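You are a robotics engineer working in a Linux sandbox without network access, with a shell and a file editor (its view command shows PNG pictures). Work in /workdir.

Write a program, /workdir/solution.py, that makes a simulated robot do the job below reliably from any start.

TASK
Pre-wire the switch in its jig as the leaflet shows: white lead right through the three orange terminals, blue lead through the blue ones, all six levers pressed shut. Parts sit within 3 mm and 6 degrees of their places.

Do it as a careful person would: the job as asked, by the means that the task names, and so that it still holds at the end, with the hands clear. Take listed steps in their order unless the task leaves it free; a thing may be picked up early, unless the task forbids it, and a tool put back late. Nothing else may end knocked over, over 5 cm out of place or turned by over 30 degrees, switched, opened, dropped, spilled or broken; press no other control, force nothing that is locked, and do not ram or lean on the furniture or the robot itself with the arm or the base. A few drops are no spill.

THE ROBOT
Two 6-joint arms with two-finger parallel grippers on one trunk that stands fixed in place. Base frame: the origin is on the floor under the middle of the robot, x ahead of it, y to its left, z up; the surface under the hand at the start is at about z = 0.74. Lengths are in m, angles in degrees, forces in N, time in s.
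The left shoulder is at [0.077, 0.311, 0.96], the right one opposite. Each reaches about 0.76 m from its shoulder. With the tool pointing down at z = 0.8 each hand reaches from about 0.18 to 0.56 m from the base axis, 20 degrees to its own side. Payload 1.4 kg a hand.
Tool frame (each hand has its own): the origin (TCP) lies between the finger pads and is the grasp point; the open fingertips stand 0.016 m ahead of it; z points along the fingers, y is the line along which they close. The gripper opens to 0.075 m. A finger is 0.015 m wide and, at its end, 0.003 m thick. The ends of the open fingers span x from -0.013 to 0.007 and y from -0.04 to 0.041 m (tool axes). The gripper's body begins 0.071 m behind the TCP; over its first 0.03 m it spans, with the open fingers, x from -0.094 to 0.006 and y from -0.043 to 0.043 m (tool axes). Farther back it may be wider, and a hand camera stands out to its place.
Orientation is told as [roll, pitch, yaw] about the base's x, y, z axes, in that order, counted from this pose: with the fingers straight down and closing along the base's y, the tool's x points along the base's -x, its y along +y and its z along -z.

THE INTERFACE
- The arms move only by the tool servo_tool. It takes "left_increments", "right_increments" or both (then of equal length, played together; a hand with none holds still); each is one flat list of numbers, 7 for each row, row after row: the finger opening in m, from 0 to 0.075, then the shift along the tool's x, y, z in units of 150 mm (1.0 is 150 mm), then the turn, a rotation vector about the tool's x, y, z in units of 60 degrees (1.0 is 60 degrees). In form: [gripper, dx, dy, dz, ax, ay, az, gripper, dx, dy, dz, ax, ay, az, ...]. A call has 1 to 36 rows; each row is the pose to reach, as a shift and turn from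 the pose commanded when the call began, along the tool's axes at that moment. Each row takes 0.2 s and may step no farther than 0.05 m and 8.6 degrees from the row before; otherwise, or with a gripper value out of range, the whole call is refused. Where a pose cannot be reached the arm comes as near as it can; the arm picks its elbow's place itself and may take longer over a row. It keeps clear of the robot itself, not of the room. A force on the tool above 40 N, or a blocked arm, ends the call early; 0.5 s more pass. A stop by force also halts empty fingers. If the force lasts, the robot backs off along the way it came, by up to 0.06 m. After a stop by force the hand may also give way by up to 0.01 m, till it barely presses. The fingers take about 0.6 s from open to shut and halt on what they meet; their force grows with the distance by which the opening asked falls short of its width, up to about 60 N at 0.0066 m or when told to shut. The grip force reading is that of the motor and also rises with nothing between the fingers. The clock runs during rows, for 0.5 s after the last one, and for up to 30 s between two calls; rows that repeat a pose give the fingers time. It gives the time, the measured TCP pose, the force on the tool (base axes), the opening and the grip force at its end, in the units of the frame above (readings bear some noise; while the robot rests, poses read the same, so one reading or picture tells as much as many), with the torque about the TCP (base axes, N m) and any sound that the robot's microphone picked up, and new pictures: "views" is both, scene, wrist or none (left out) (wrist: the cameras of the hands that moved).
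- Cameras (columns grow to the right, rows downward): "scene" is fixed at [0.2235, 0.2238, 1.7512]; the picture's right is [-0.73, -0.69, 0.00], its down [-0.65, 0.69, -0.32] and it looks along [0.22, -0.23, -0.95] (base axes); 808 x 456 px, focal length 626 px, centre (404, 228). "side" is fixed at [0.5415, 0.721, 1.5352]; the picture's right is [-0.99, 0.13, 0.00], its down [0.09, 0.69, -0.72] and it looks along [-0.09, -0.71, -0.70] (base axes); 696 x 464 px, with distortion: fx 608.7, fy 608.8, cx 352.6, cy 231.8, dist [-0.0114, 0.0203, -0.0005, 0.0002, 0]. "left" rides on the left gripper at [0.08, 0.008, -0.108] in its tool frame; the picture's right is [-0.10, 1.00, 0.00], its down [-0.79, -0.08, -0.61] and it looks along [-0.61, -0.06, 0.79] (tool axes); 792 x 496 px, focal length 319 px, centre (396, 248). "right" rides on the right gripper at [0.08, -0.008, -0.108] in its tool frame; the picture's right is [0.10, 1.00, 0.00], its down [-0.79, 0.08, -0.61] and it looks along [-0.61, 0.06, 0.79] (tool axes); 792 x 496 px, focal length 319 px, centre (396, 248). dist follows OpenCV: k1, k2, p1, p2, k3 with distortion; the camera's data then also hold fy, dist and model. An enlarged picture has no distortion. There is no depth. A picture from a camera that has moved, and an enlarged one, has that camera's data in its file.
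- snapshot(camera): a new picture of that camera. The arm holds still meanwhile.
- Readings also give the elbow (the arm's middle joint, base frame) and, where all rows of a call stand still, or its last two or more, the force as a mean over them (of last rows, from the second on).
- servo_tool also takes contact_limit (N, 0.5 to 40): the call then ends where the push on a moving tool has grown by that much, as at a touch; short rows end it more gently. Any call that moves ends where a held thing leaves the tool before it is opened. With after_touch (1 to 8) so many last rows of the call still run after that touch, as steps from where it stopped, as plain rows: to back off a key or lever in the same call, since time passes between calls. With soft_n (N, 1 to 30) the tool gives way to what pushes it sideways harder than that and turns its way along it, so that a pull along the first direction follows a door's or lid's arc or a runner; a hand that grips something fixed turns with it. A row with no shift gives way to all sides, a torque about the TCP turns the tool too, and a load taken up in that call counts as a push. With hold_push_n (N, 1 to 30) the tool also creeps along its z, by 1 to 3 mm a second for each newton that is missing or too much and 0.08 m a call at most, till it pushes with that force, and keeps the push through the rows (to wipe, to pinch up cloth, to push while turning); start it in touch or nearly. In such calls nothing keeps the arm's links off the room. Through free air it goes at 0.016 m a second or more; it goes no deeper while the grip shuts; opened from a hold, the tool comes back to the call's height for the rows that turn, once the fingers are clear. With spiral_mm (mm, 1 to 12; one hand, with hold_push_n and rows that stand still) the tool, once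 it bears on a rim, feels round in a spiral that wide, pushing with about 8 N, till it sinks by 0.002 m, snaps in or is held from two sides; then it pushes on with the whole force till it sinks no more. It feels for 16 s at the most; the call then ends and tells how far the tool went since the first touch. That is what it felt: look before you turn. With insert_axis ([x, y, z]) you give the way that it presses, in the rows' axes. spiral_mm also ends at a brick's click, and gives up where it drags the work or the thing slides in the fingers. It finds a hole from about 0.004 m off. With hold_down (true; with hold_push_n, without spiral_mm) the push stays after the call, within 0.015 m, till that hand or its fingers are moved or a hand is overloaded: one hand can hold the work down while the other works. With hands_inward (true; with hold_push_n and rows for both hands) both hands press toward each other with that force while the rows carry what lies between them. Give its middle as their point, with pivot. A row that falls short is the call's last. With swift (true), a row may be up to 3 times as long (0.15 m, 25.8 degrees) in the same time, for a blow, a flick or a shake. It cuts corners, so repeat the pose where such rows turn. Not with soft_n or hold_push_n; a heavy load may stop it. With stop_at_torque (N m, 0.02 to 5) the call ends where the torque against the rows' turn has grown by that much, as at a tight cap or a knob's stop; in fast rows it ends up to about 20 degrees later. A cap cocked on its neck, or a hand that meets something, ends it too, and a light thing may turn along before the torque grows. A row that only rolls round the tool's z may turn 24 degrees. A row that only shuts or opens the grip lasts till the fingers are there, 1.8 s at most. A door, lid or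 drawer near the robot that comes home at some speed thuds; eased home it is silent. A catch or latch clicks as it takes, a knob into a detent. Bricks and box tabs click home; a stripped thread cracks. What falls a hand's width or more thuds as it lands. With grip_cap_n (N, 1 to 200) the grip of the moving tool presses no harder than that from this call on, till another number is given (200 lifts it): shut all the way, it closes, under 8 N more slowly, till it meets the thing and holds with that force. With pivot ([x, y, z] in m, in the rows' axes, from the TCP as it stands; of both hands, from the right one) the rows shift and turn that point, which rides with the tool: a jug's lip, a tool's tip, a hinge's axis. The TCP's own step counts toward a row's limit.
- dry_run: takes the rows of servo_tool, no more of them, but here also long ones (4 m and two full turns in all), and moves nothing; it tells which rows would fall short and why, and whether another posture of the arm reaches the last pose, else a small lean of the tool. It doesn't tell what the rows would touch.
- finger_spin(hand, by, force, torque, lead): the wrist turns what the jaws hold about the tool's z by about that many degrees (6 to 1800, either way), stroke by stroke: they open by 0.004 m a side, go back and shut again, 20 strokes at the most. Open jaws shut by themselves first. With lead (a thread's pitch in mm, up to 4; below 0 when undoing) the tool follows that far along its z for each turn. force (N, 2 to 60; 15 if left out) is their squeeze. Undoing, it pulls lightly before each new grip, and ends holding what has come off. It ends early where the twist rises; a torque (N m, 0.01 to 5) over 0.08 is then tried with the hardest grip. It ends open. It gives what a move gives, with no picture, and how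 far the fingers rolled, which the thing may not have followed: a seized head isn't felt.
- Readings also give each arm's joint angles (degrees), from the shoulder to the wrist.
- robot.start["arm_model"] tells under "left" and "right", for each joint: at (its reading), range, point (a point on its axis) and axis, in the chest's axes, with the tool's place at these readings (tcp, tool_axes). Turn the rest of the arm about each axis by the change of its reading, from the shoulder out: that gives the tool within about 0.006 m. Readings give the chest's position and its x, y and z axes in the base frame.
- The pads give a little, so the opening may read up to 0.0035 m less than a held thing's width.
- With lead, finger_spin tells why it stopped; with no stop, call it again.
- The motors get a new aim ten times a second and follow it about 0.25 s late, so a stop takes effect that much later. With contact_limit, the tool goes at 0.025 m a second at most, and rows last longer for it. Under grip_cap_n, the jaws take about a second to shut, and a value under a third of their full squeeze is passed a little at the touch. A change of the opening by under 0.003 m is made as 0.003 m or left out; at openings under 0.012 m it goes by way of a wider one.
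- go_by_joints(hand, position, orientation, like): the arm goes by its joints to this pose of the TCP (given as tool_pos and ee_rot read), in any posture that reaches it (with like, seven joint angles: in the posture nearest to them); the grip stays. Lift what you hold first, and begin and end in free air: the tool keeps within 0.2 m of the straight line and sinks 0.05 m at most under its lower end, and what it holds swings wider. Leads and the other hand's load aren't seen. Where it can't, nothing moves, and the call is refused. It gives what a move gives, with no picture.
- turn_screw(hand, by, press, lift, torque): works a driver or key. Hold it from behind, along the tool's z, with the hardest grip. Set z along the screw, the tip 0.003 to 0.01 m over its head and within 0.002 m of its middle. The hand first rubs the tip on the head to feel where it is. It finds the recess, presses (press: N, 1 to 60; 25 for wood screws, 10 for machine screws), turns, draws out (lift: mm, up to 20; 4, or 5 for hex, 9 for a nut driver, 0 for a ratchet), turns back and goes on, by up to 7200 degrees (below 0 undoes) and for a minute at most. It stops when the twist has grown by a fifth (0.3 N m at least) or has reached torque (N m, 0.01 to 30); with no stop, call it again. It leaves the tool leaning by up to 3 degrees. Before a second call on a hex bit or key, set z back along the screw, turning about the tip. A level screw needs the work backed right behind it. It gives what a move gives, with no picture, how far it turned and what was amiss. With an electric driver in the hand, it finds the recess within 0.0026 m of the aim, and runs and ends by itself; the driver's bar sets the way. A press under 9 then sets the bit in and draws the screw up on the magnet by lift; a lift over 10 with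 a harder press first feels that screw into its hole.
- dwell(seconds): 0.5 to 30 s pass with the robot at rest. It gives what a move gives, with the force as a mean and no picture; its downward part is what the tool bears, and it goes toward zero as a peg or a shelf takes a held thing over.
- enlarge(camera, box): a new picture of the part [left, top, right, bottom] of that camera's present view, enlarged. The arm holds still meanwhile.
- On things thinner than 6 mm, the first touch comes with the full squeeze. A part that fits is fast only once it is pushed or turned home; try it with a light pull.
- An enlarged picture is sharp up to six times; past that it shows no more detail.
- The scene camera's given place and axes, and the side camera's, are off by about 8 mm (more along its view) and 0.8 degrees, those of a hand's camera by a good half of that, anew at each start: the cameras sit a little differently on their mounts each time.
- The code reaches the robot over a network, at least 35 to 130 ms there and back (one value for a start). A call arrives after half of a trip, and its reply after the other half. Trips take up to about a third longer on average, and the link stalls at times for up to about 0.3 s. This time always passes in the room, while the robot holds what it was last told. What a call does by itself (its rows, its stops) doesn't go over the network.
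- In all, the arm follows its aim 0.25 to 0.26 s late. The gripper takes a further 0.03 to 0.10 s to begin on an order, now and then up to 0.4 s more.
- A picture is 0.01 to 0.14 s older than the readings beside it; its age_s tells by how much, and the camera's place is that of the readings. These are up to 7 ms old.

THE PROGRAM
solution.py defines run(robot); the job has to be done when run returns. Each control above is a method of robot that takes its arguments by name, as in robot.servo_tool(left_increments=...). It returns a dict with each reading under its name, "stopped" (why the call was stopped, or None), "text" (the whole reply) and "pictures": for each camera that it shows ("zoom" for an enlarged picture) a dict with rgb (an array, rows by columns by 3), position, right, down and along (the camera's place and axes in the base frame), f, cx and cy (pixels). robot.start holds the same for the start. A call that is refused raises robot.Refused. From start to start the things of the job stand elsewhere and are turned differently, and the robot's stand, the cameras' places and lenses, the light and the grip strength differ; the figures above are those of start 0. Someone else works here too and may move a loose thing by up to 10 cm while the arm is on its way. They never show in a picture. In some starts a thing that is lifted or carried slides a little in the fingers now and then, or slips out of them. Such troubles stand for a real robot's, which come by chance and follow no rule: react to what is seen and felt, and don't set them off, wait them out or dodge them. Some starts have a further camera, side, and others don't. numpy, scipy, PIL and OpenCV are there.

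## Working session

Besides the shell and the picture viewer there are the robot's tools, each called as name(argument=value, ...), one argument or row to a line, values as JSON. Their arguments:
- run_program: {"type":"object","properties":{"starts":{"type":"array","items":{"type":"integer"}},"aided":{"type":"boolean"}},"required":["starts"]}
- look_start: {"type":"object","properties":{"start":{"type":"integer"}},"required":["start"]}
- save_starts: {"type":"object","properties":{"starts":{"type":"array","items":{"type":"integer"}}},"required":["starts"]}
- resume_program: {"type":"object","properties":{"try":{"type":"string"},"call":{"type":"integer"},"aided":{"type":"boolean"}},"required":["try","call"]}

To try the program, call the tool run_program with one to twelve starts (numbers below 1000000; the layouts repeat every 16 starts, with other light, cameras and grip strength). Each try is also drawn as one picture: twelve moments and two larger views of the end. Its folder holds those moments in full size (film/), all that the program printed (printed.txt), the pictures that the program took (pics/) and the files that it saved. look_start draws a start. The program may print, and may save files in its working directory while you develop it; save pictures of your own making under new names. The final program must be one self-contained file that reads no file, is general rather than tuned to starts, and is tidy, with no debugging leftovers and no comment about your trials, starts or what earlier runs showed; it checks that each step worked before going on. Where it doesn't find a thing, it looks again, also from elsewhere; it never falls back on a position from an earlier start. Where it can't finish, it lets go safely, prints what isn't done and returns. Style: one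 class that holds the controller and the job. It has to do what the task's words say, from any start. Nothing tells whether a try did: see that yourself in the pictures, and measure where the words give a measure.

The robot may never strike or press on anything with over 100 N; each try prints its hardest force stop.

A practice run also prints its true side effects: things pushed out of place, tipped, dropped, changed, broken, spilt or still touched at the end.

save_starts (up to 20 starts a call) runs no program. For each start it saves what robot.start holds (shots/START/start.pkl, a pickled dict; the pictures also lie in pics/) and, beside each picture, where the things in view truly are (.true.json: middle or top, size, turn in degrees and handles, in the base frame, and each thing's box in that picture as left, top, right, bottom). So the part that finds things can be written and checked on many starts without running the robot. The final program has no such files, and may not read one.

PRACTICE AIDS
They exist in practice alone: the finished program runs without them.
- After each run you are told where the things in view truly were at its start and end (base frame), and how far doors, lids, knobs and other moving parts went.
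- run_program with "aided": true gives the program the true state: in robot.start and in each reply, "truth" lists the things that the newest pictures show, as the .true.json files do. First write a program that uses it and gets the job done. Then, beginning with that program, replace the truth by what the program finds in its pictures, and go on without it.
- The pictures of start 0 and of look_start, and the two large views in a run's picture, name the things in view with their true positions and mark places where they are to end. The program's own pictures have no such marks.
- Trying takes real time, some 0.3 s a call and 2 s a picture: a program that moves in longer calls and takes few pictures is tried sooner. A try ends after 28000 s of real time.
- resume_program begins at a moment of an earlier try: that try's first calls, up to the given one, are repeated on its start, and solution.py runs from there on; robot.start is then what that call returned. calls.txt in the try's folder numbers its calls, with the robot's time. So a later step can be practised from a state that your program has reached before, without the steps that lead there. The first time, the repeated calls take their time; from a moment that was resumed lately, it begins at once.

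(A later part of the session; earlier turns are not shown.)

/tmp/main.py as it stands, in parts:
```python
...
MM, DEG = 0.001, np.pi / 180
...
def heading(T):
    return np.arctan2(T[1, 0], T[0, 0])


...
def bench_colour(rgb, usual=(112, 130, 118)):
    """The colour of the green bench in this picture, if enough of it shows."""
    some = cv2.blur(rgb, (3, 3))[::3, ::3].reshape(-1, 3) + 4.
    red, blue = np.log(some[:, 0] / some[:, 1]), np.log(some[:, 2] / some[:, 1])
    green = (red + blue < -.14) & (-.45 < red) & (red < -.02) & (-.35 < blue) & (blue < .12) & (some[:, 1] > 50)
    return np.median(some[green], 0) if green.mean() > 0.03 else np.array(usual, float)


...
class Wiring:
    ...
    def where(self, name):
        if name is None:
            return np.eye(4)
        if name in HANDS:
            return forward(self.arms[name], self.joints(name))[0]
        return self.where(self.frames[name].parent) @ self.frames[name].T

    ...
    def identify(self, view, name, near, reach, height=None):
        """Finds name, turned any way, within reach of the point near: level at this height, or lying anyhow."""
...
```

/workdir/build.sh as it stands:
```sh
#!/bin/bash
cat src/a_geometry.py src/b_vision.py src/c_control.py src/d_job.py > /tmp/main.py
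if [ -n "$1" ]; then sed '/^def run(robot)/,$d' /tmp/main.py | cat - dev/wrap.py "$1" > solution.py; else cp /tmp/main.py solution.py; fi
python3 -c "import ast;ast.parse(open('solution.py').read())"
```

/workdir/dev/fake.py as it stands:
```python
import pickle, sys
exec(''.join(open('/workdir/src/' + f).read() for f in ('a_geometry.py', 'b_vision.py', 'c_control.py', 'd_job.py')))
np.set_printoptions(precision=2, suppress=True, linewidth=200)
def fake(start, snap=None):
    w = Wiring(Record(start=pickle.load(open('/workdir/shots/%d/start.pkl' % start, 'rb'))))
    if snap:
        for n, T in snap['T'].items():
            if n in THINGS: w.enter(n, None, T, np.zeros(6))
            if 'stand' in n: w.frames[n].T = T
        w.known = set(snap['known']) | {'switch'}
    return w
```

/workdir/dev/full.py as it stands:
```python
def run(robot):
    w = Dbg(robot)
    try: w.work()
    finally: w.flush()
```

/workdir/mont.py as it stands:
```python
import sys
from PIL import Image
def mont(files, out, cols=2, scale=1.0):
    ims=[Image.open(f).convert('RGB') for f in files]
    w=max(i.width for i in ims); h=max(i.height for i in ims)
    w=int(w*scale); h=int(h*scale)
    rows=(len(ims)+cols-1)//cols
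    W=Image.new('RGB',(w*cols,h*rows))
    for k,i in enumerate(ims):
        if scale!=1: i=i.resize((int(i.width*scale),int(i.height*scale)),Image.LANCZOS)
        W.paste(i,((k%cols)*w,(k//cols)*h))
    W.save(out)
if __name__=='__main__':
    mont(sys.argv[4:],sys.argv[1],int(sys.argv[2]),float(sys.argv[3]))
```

View /tmp/o.png

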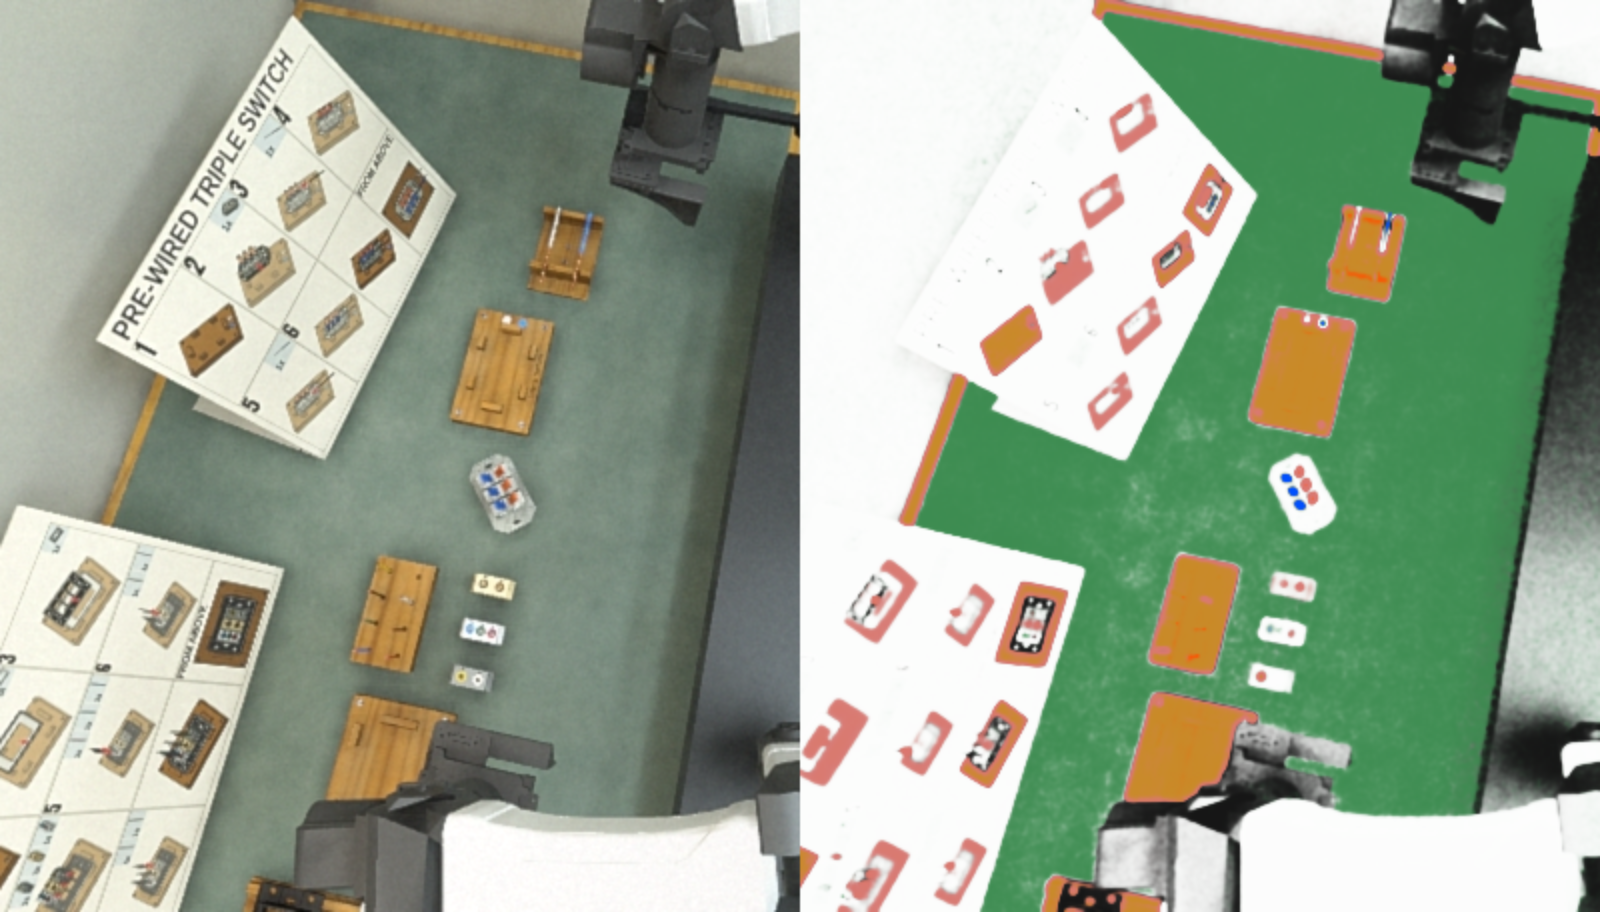

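```bash
cd /workdir && cat runs/049_start402/pics/017_zoom.json; cat > /tmp/t2.py <<'E'
import json
exec(open('/workdir/dev/fake.py').read())
from PIL import Image
def load(w,run,n,cam='scene'):
    j=json.load(open(f'/workdir/runs/{run}/pics/{n}.json')); rgb=np.array(Image.open(f'/workdir/runs/{run}/pics/{n}.png').convert('RGB'))
    return Record(camera=cam+' camera',T=w.where(cam+' camera'),bench=bench_colour(rgb),f=j['f'],centre=np.array([j['cx'],j['cy']])-.5,rgb=cv2.GaussianBlur(rgb.astype(np.float32),(0,0),.8))
w=fake(402)
for n,name,near,reach in (('010_zoom','jig',(0.47,-0.038),.06),('011_zoom','jig',(0.496,-0.04),.06),('013_zoom','rack',(.446,-.32),.06),('014_zoom','switch',(.468,.042),.06),('016_zoom','jig',(.46,0),.11),('017_zoom','jig',(.52,0),.11)):
    v=load(w,'049_start402',n)
    ok=w.identify(v,name,np.r_[near,.74],reach,0)
    print(n,name,ok, name in w.frames and (w.where(name)[:3,3],heading(w.where(name))/DEG))
    if name=='jig': w.known.discard('jig')
E
python3 /tmp/t2.py
```

```text
{"position": [0.2865, 0.236, 1.73], "right": [-0.9795, -0.2014, 0.0], "down": [-0.1938, 0.9425, -0.2724], "along": [0.0549, -0.2668, -0.9622], "f": 1376.0, "cx": 673.3, "cy": 247.7, "age_s": 0.072}010_zoom jig False False
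011_zoom jig False False
013_zoom rack True (array([ 0.44, -0.31,  0.74]), np.float64(-89.6980909010693))
014_zoom switch True (array([0.45, 0.05, 0.74]), np.float64(129.75686769629024))
016_zoom jig False False
017_zoom jig True (array([ 0.49, -0.11,  0.74]), np.float64(90.40377742420763))
```

```bash
cd /workdir && python3 mont.py /tmp/m.png 3 0.6 runs/049_start402/film/0[1-9]*.png
```

```text
(no output)
```

View /workdir/runs/049_start402/film.png

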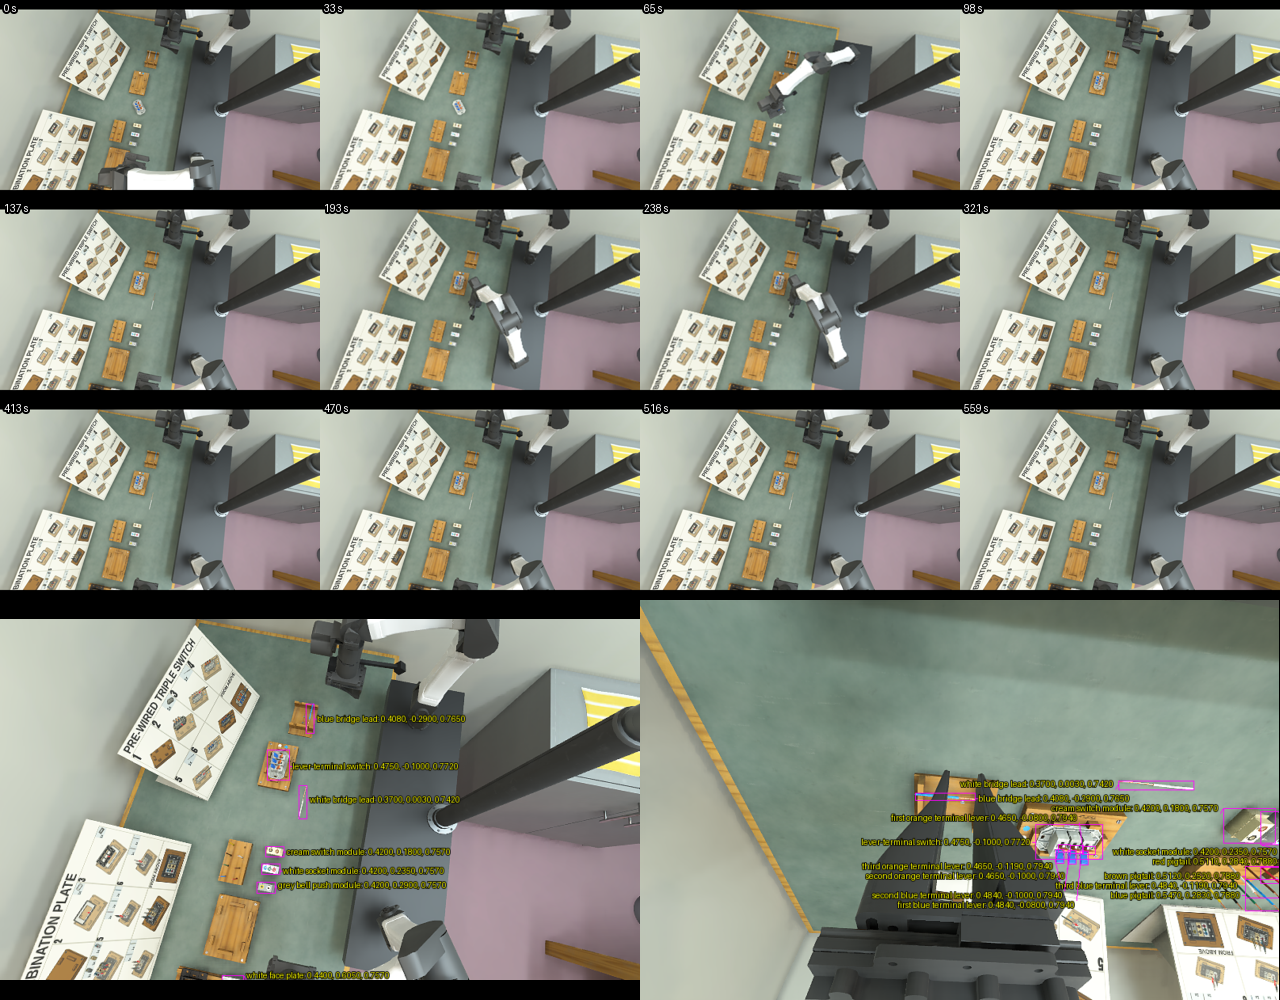

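```bash
cd /workdir && sed -n 60,200p runs/049_start402/calls.txt | awk '{printf "%s:%s:%s  ", $1,$2,$4} END{print ""}'; ls runs/049_start402/pics/*.png | xargs -n1 basename | tr '\n' ' '
```

```text
60:97.4:enlarge  61:97.6:snapshot  62:102.0:servo_tool  63:106.9:servo_tool  64:107.0:enlarge  65:109.4:servo_tool  66:109.5:enlarge  67:112.1:servo_tool  68:113.7:servo_tool  69:114.7:servo_tool  70:116.7:servo_tool  71:122.6:servo_tool  72:125.2:servo_tool  73:128.2:servo_tool  74:129.4:servo_tool  75:131.8:servo_tool  76:131.9:enlarge  77:136.9:servo_tool  78:137.0:enlarge  79:137.2:enlarge  80:137.3:enlarge  81:137.4:snapshot  82:139.4:servo_tool  83:144.8:servo_tool  84:144.9:enlarge  85:147.3:servo_tool  86:147.4:enlarge  87:150.0:servo_tool  88:151.6:servo_tool  89:152.6:servo_tool  90:153.8:servo_tool  91:159.8:servo_tool  92:159.9:enlarge  93:160.2:snapshot  94:160.3:enlarge  95:161.0:enlarge  96:167.3:servo_tool  97:167.4:enlarge  98:173.1:servo_tool  99:177.5:servo_tool  100:177.6:enlarge  101:181.9:servo_tool  102:181.9:enlarge  103:182.1:snapshot  104:183.2:servo_tool  105:188.7:servo_tool  106:188.7:enlarge  107:190.8:servo_tool  108:190.9:enlarge  109:193.4:servo_tool  110:195.0:servo_tool  111:196.0:servo_tool  112:197.2:servo_tool  113:203.2:servo_tool  114:203.2:enlarge  115:203.4:snapshot  116:203.8:enlarge  117:204.3:enlarge  118:210.3:servo_tool  119:210.4:enlarge  120:216.2:servo_tool  121:220.6:servo_tool  122:220.7:enlarge  123:225.0:servo_tool  124:225.1:enlarge  125:225.2:snapshot  126:226.3:servo_tool  127:231.8:servo_tool  128:231.9:enlarge  129:234.0:servo_tool  130:234.1:enlarge  131:236.8:servo_tool  132:238.4:servo_tool  133:239.4:servo_tool  134:240.5:servo_tool  135:246.6:servo_tool  136:246.6:enlarge  137:246.8:snapshot  138:246.9:enlarge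  139:247.5:enlarge  140:248.1:enlarge  141:248.7:enlarge  142:249.3:enlarge  143:250.0:enlarge  144:250.6:enlarge  145:251.2:enlarge  146:251.8:enlarge  147:252.4:enlarge  148:255.6:servo_tool  149:255.7:enlarge  150:258.7:servo_tool  151:264.9:servo_tool  152:265.0:enlarge  153:271.6:servo_tool  154:274.4:servo_tool  155:274.4:enlarge  156:277.3:servo_tool  157:277.3:enlarge  158:277.5:snapshot  159:280.7:servo_tool  160:285.5:servo_tool  161:285.6:enlarge  162:290.4:servo_tool  163:290.5:enlarge  164:290.7:enlarge  165:290.9:enlarge  166:291.0:snapshot  167:294.3:servo_tool  168:299.1:servo_tool  169:299.1:enlarge  170:304.0:servo_tool  171:304.0:enlarge  172:304.2:enlarge  173:304.4:enlarge  174:304.6:snapshot  175:307.8:servo_tool  176:312.6:servo_tool  177:312.7:enlarge  178:314.9:servo_tool  179:314.9:enlarge  180:319.9:servo_tool  181:320.0:enlarge  182:320.2:enlarge  183:320.4:enlarge  184:320.5:snapshot  185:323.8:servo_tool  186:328.4:servo_tool  187:328.5:enlarge  188:333.1:servo_tool  189:333.2:enlarge  190:333.3:enlarge  191:333.6:enlarge  192:333.7:snapshot  193:337.0:servo_tool  194:341.6:servo_tool  195:341.7:enlarge  196:346.4:servo_tool  197:346.4:enlarge  198:346.6:enlarge  199:346.8:enlarge  200:347.0:snapshot  
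000_left.png 000_right.png 000_scene.png 000_side.png 005_zoom.png 008_zoom.png 009_scene.png 010_zoom.png 011_zoom.png 012_zoom.png 013_zoom.png 014_zoom.png 015_scene.png 016_zoom.png 017_zoom.png 020_zoom.png 024_zoom.png 027_zoom.png 030_zoom.png 034_zoom.png 037_zoom.png 038_zoom.png 039_zoom.png 040_scene.png 044_zoom.png 046_zoom.png 053_zoom.png 056_zoom.png 059_zoom.png 069_zoom.png 072_zoom.png 073_zoom.png 074_zoom.png 075_scene.png 079_zoom.png 081_zoom.png 094_zoom.png 097_zoom.png 098_zoom.png 099_zoom.png 100_scene.png 104_zoom.png 106_zoom.png 113_zoom.png 114_scene.png 115_zoom.png 116_zoom.png 118_zoom.png 122_zoom.png 124_zoom.png 125_scene.png 128_zoom.png 130_zoom.png 137_zoom.png 138_scene.png 139_zoom.png 140_zoom.png 142_zoom.png 146_zoom.png 148_zoom.png 149_scene.png 152_zoom.png 154_zoom.png 161_zoom.png 162_scene.png 163_zoom.png 164_zoom.png 165_zoom.png 166_zoom.png 167_zoom.png 168_zoom.png 169_zoom.png 170_zoom.png 171_zoom.png 172_zoom.png 174_zoom.png 178_zoom.png 181_zoom.png 183_zoom.png 184_scene.png 187_zoom.png 189_zoom.png 190_zoom.png 191_zoom.png 192_scene.png 195_zoom.png 197_zoom.png 198_zoom.png 199_zoom.png 200_scene.png 203_zoom.png 205_zoom.png 207_zoom.png 208_zoom.png 209_zoom.png 210_scene.png 213_zoom.png 215_zoom.png 216_zoom.png 217_zoom.png 218_scene.png 221_zoom.png 223_zoom.png 224_zoom.png 225_zoom.png 226_scene.png 229_zoom.png 231_zoom.png 233_zoom.png 234_zoom.png 235_zoom.png 236_scene.png 239_zoom.png 241_zoom.png 243_zoom.png 244_zoom.png 245_zoom.png 246_scene.png 249_zoom.png 251_zoom.png 253_zoom.png 254_zoom.png 255_zoom.png 256_scene.png 259_zoom.png 261_zoom.png 263_zoom.png 264_zoom.png 265_zoom.png 266_scene.png 269_zoom.png 271_zoom.png 272_zoom.png 273_zoom.png 274_scene.png 277_zoom.png 279_zoom.png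 281_zoom.png 282_zoom.png 283_zoom.png 284_scene.png 287_zoom.png 289_zoom.png 290_zoom.png 291_zoom.png 292_scene.png 295_zoom.png 297_zoom.png 298_zoom.png 299_zoom.png 300_scene.png 303_zoom.png 305_zoom.png 307_zoom.png 308_zoom.png 309_zoom.png 310_scene.png 313_zoom.png 315_zoom.png 316_zoom.png 317_zoom.png 318_scene.png 321_zoom.png 323_zoom.png 325_zoom.png 326_zoom.png 327_zoom.png 328_scene.png 331_zoom.png 333_zoom.png 334_zoom.png 335_zoom.png 336_scene.png 339_zoom.png 341_zoom.png 342_zoom.png 343_zoom.png 344_scene.png 347_zoom.png 349_zoom.png 
```

```bash
cd /workdir/runs/049_start402/pics; python3 /workdir/mont.py /tmp/m.png 4 0.48 094_zoom.png 104_zoom.png 106_zoom.png 113_zoom.png 118_zoom.png 122_zoom.png 128_zoom.png 130_zoom.png 152_zoom.png 154_zoom.png 174_zoom.png 178_zoom.png 181_zoom.png 187_zoom.png 195_zoom.png 205_zoom.png
```

```text
(no output)
```

View /tmp/m.png

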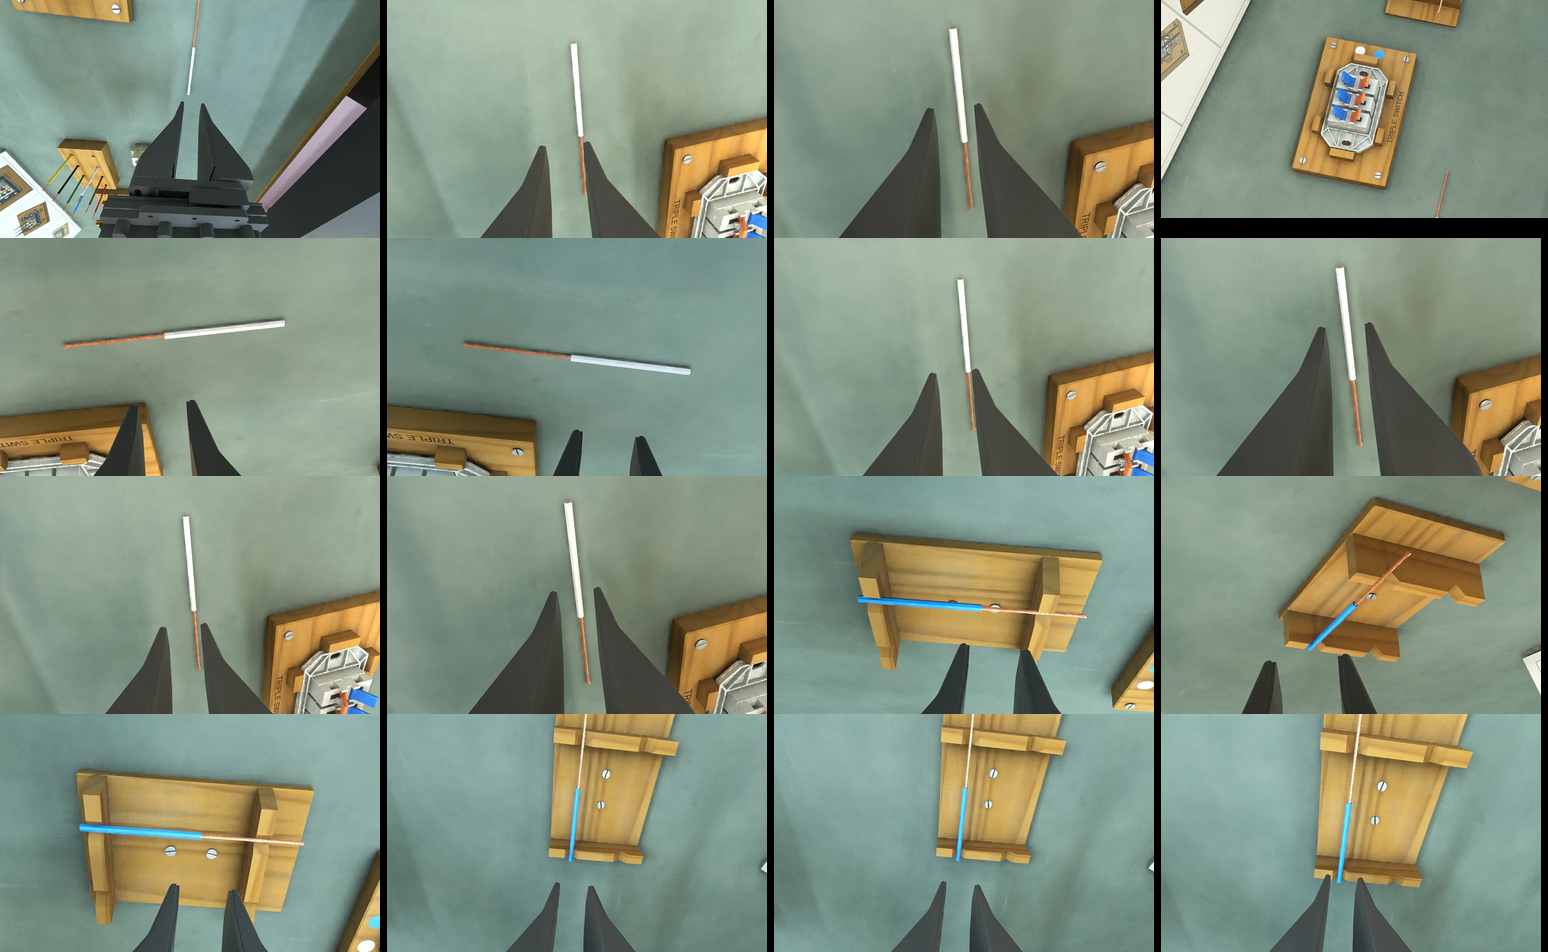

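```bash
cd /workdir && sed -n 40,130p runs/049_start408/calls.txt | awk '{printf "%s:%s:%s  ", $1,$2,$4} END{print ""}'; ls runs/049_start408/pics/*.png | xargs -n1 basename | tr '\n' ' ' | cut -c1-1200
```

```text
40:70.4:servo_tool  41:71.8:servo_tool  42:74.3:servo_tool  43:74.4:enlarge  44:79.8:servo_tool  45:79.9:enlarge  46:80.2:enlarge  47:80.3:enlarge  48:80.5:snapshot  49:82.6:servo_tool  50:87.5:servo_tool  51:87.6:enlarge  52:90.0:servo_tool  53:90.2:enlarge  54:92.9:servo_tool  55:94.6:servo_tool  56:95.6:servo_tool  57:97.7:servo_tool  58:100.5:servo_tool  59:100.7:enlarge  60:104.5:servo_tool  61:104.7:enlarge  62:106.5:servo_tool  63:109.0:servo_tool  64:109.1:enlarge  65:109.3:enlarge  66:111.3:servo_tool  67:113.8:servo_tool  68:113.9:enlarge  69:114.1:enlarge  70:116.2:servo_tool  71:116.3:enlarge  72:116.5:enlarge  73:118.9:servo_tool  74:119.0:enlarge  75:119.3:enlarge  76:127.7:servo_tool  77:135.5:servo_tool  78:143.4:servo_tool  79:148.2:servo_tool  80:150.4:servo_tool  81:152.9:servo_tool  82:153.0:enlarge  83:153.2:enlarge  84:156.2:servo_tool  85:156.3:enlarge  86:160.0:servo_tool  87:160.1:enlarge  88:163.0:servo_tool  89:163.1:enlarge  90:166.0:servo_tool  91:168.4:servo_tool  92:168.6:enlarge  93:168.7:enlarge  94:171.3:servo_tool  95:171.4:enlarge  96:175.1:servo_tool  97:175.2:enlarge  98:178.1:servo_tool  99:178.2:enlarge  100:181.3:servo_tool  101:183.8:servo_tool  102:183.9:enlarge  103:184.0:enlarge  104:186.6:servo_tool  105:186.7:enlarge  106:190.3:servo_tool  107:190.5:enlarge  108:193.3:servo_tool  109:193.4:enlarge  110:196.7:servo_tool  111:199.2:servo_tool  112:199.3:enlarge  113:199.5:enlarge  114:202.1:servo_tool  115:202.2:enlarge  116:206.0:servo_tool  117:206.1:enlarge  118:209.0:servo_tool  119:209.1:enlarge  120:212.6:servo_tool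  121:215.0:servo_tool  122:215.1:enlarge  123:215.3:enlarge  124:217.9:servo_tool  125:218.0:enlarge  126:221.7:servo_tool  127:221.8:enlarge  128:224.7:servo_tool  129:224.8:enlarge  130:228.3:servo_tool  
000_left.png 000_right.png 000_scene.png 000_side.png 007_zoom.png 009_zoom.png 010_scene.png 011_zoom.png 012_zoom.png 013_zoom.png 014_zoom.png 017_zoom.png 022_zoom.png 025_zoom.png 026_zoom.png 027_zoom.png 028_scene.png 032_zoom.png 034_zoom.png 041_zoom.png 046_zoom.png 049_zoom.png 054_zoom.png 057_zoom.png 058_zoom.png 059_zoom.png 060_scene.png 064_zoom.png 066_zoom.png 074_zoom.png 076_zoom.png 080_zoom.png 081_zoom.png 085_zoom.png 086_zoom.png 088_zoom.png 089_zoom.png 091_zoom.png 092_zoom.png 103_zoom.png 104_zoom.png 106_zoom.png 108_zoom.png 111_zoom.png 114_zoom.png 115_zoom.png 117_zoom.png 120_zoom.png 122_zoom.png 125_zoom.png 126_zoom.png 129_zoom.png 131_zoom.png 133_zoom.png 137_zoom.png 138_zoom.png 140_zoom.png 142_zoom.png 145_zoom.png 148_zoom.png 149_zoom.png 151_zoom.png 154_zoom.png 156_zoom.png 159_zoom.png 160_zoom.png 163_zoom.png 165_zoom.png 167_zoom.png 176_zoom.png 179_zoom.png 180_scene.png 181_zoom.png 182_zoom.png 183_zoom.png 184_zoom.png 185_zoom.png 186_zoom.png 187_zoom.png 188_zoom.png 189_zoom.png 190_zoom.png 191_zoom.png 193_zoom.png 195_zoom.png 198_zoom.png 200_zoom.png 202_zoom.png 204_zoom.png 207_zoom.png 209_zoom.png 213_zoom.pn
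```

View /workdir/runs/049_start408/film.png

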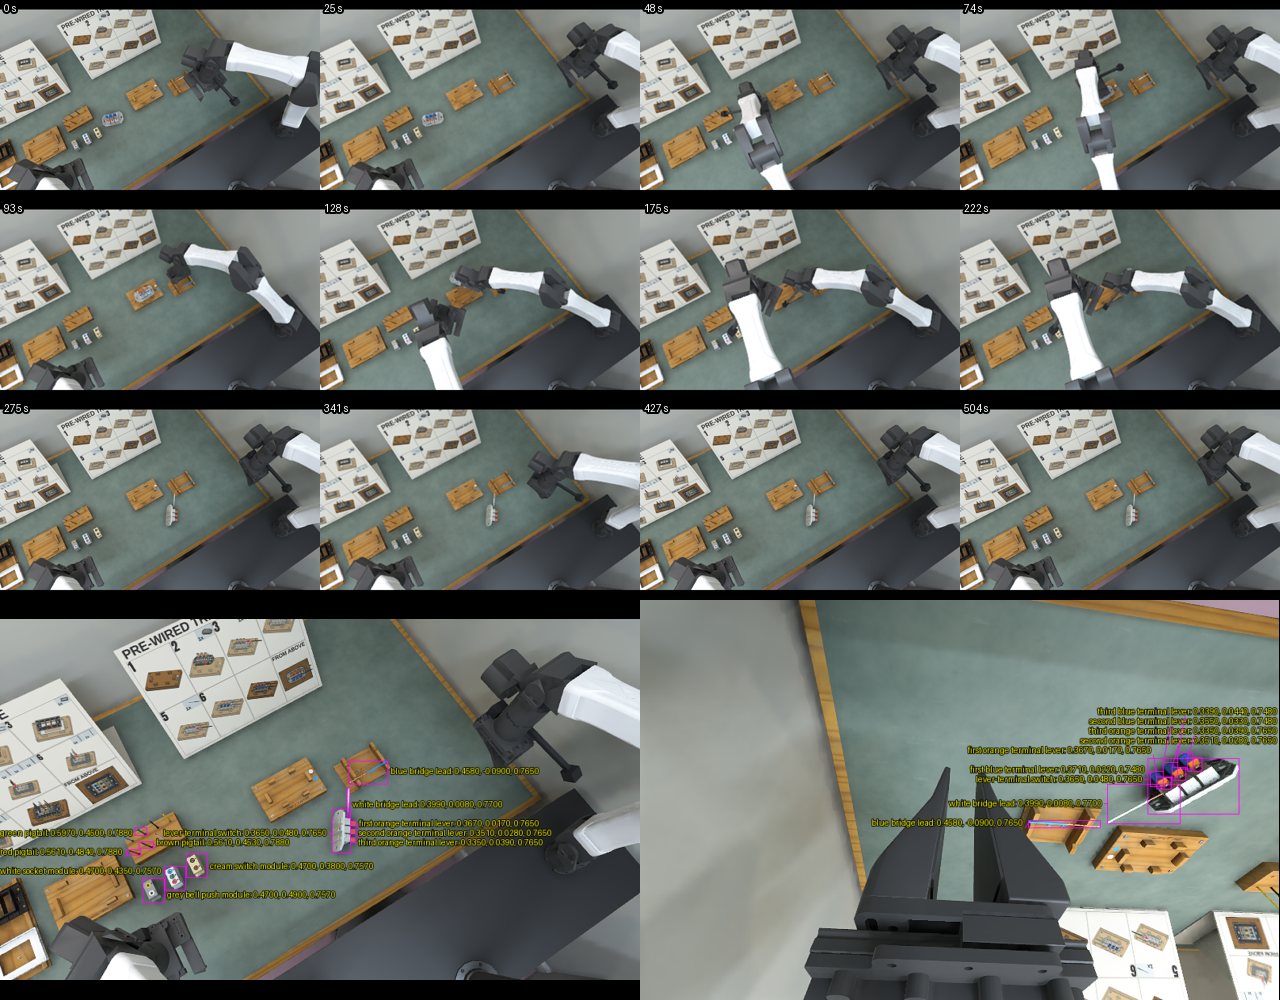

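```bash
cd /workdir/runs/049_start408/pics; python3 /workdir/mont.py /tmp/m.png 3 0.64 074_zoom.png 076_zoom.png 080_zoom.png 081_zoom.png 085_zoom.png 086_zoom.png 088_zoom.png 089_zoom.png 091_zoom.png 092_zoom.png 103_zoom.png 104_zoom.png
```

```text
(no output)
```

View /tmp/m.png

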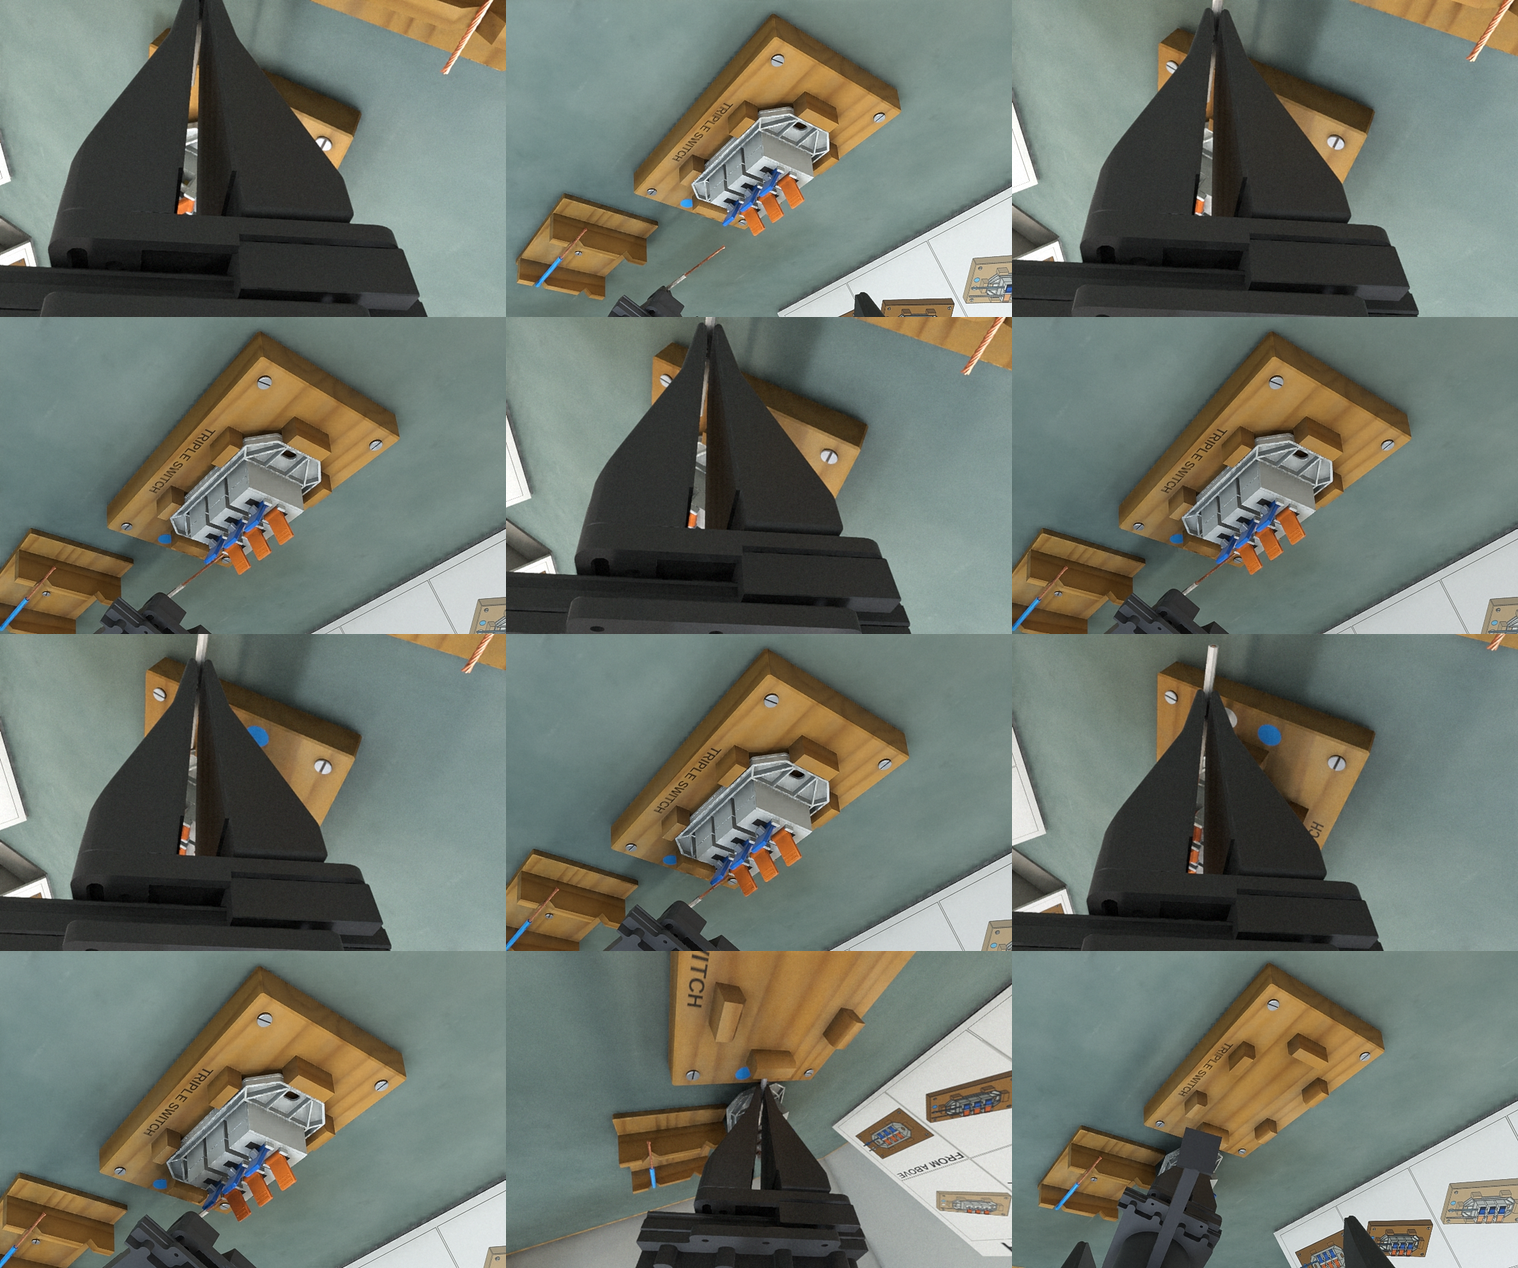

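```bash
cd /workdir && ./build.sh dev/full.py && cat dev/sum.sh dev/show.sh dev/verdict.py dev/stage.py
```

```text
#!/bin/bash
for r in "$@"; do echo "== $r $(tail -1 $r/calls.txt)"; grep -a "MISHAP\|SLIDE\|FIND\|FAIL\|WRONG\|FEED False\|detour\|STAGED\|out of reach" $r/dbg.txt | sed 's/ inn .*//' | cut -c1-${W:-130} | head -${N:-14}; done
#!/bin/bash
pat=$1; shift
for r in "$@"; do echo == $r; grep -a "$pat" $r/dbg.txt | sed 's/TELL white.*in switch/   /;s/TELL blue.*in switch/   /' | cut -c1-${W:-170}; done
exec(open('/workdir/dev/off.py').read())
for run in sys.argv[1:]:
    tr = load(run)[-1]['after']['truth']; s = tr['lever-terminal switch']; S = pose(s['centre']) @ yawed(s['yaw'] * DEG)
    print(run[5:], s['centre'], s['yaw'], s['tilt'], *[carry(inv(S), tr[n + ' bridge lead']['centre']) * 1000 for n in SIDES], [round(t['now']) for n, t in tr.items() if 'terminal lever' in n])
class X(Dbg):
    def __init__(self, robot):
        super().__init__(robot)
        self.rng = np.random.default_rng(int(abs(sum(robot.start['left_joint angles']) * 1000 + robot.start['right_tool_pos'][0] * 1e4)))
        self.stage = {n: self.rng.choice(k) for n, k in STAGES.items()}; self.say('STAGED', self.stage)
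    def due(self, hand, kind):
        name = self.load(hand)
        if name and self.stage.get(name) == kind: self.stage[name] = None; return True
    def drop(self, hand):
        self.say('STAGED drop', self.load(hand), self.where(self.load(hand))[:3, 3] * 1000)
        self.fingers(hand, min(self.arms[hand].opening + .01, WIDE)); self.robot.dwell(seconds=1)
        if self.load(hand) in SIDES and self.inside(self.load(hand), -3): self.move(hand, backed(self.where(hand), .012))
        self.fingers(hand, 0); raise Mishap('staged')
    def lift(self, name, hand):
        if self.due(hand, 'lift'): self.move(hand, raised(self.where(hand), self.rng.uniform(.01, .04))); self.drop(hand)
        super().lift(name, hand)
    def travel(self, hand, goal):
        if self.due(hand, 'way'):
            path = self.path_over(hand, goal, LOW_Z); self.follow(hand, path[:int(len(path) * self.rng.uniform(.3, .8)) + 1], False); self.drop(hand)
        super().travel(hand, goal)
        if self.due(hand, 'end'): self.drop(hand)
    def settle(self, hand, *a):
        if self.due(hand, 'low'): self.drop(hand)
        super().settle(hand, *a)
    def watch(self, name, hand, *a):
        ok = super().watch(name, hand, *a); d = self.tip(name)[0]
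        if -8 < d < 3 and self.due(hand, 'mouth') or d > 6 and self.due(hand, 'in') or d > 22 and self.due(hand, 'deep'): self.drop(hand)
        return ok
def run(robot):
    w = X(robot)
    try: w.work()
    finally: w.flush()
STAGES = {'switch': ['way', 'end', 'low', 'none'], 'white': ['lift', 'way', 'end', 'mouth', 'in'], 'blue': ['lift', 'way', 'end', 'mouth', 'in', 'deep']}
```

run_program(
  starts=[408],
  aided=true,
)

```text
start 408: the program ran to its end; ended at 748 s after 409 calls; force stops 0; side effects: none; picture: runs/051_start408/film.png
truly, at the start (base frame, m): lever-terminal switch middle [0.496, 0.293, 0.754], turned 73.0 degrees; white bridge lead middle [0.502, -0.09, 0.765], turned -90.0 degrees; blue bridge lead middle [0.458, -0.09, 0.765], turned -90.0 degrees; grey bell push module middle [0.47, 0.49, 0.757], turned -90.0 degrees; white socket module middle [0.47, 0.435, 0.757], turned -90.0 degrees; cream switch module middle [0.47, 0.38, 0.757], turned -90.0 degrees; first orange terminal lever middle [0.493, 0.315, 0.776], turned to 60.0 degrees (shut 0.0, open 60.0); second orange terminal lever middle [0.487, 0.296, 0.776], turned to 60.0 degrees (shut 0.0, open 60.0); red pigtail middle [0.561, 0.484, 0.788], turned -90.0 degrees; brown pigtail middle [0.561, 0.453, 0.788], turned -90.0 degrees; third orange terminal lever middle [0.481, 0.277, 0.776], turned to 60.0 degrees (shut 0.0, open 60.0); white pigtail middle [0.562, 0.418, 0.788], turned -90.0 degrees; first blue terminal lever middle [0.511, 0.309, 0.776], turned to 60.0 degrees (shut 0.0, open 60.0); second blue terminal lever middle [0.505, 0.291, 0.776], turned to 60.0 degrees (shut 0.0, open 60.0); third blue terminal lever middle [0.499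, 0.272, 0.776], turned to 60.0 degrees (shut 0.0, open 60.0); blue pigtail middle [0.597, 0.484, 0.788], turned -90.0 degrees
truly, at the end (base frame, m): lever-terminal switch middle [0.492, 0.041, 0.792], turned -150.0 degrees; white bridge lead middle [0.379, -0.009, 0.742], turned -45.0 degrees; blue bridge lead middle [0.458, -0.09, 0.765], turned -90.0 degrees; white socket module middle [0.47, 0.435, 0.757], turned -90.0 degrees; grey bell push module middle [0.47, 0.49, 0.757], turned -90.0 degrees; cream switch module middle [0.47, 0.38, 0.757], turned -90.0 degrees; brown pigtail middle [0.561, 0.453, 0.788], turned -90.0 degrees; red pigtail middle [0.561, 0.484, 0.788], turned -90.0 degrees; white pigtail middle [0.562, 0.418, 0.788], turned -90.0 degrees; green pigtail middle [0.597, 0.45, 0.788], turned -90.0 degrees; blue pigtail middle [0.597, 0.484, 0.788], turned -90.0 degrees; black pigtail middle [0.598, 0.418, 0.788], turned -90.0 degrees; yellow pigtail middle [0.598, 0.386, 0.788], turned -90.0 degrees; first blue terminal lever middle [0.474, 0.034, 0.767], turned to 60.0 degrees (shut 0.0, open 60.0); first orange terminal lever middle [0.466, 0.048, 0.776], turned to 60.0 degrees (shut 0.0, open 60.0); second blue terminal lever middle [0.491, 0.043, 0.768], turned to 60.0 degrees (shut 0.0, open 60.0)
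truly, parts that move: first orange terminal lever turns from 0 (shut) to 60 (open) degrees: 60 at the start, 60 to 60 on the way, 60 at the end; second orange terminal lever turns from 0 (shut) to 60 (open) degrees: 60 at the start, 60 to 60 on the way, 60 at the end; third orange terminal lever turns from 0 (shut) to 60 (open) degrees: 60 at the start, 60 to 60 on the way, 60 at the end; first blue terminal lever turns from 0 (shut) to 60 (open) degrees: 60 at the start, 60 to 60 on the way, 60 at the end; second blue terminal lever turns from 0 (shut) to 60 (open) degrees: 60 at the start, 60 to 60 on the way, 60 at the end; third blue terminal lever turns from 0 (shut) to 60 (open) degrees: 60 at the start, 60 to 60 on the way, 60 at the end
Mishap: stopped in row 13 (left hand): the held thing left the tool; the commanded pose is now the measured one
Mishap: the right hand fell short
Mishap: the white is not where it was put
Mishap: the white lead does not come in line
Mishap: the white is not where it was put
Mishap: the switch is nowhere to be seen
Mishap: the switch is nowhere to be seen
Mishap: the switch is nowhere to be seen
Not done: seat the switch in the jig
Not done: thread the white lead
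Not done: shut the levers on the white lead
Not done: thread the blue lead
Not done: shut the levers on the blue lead
```

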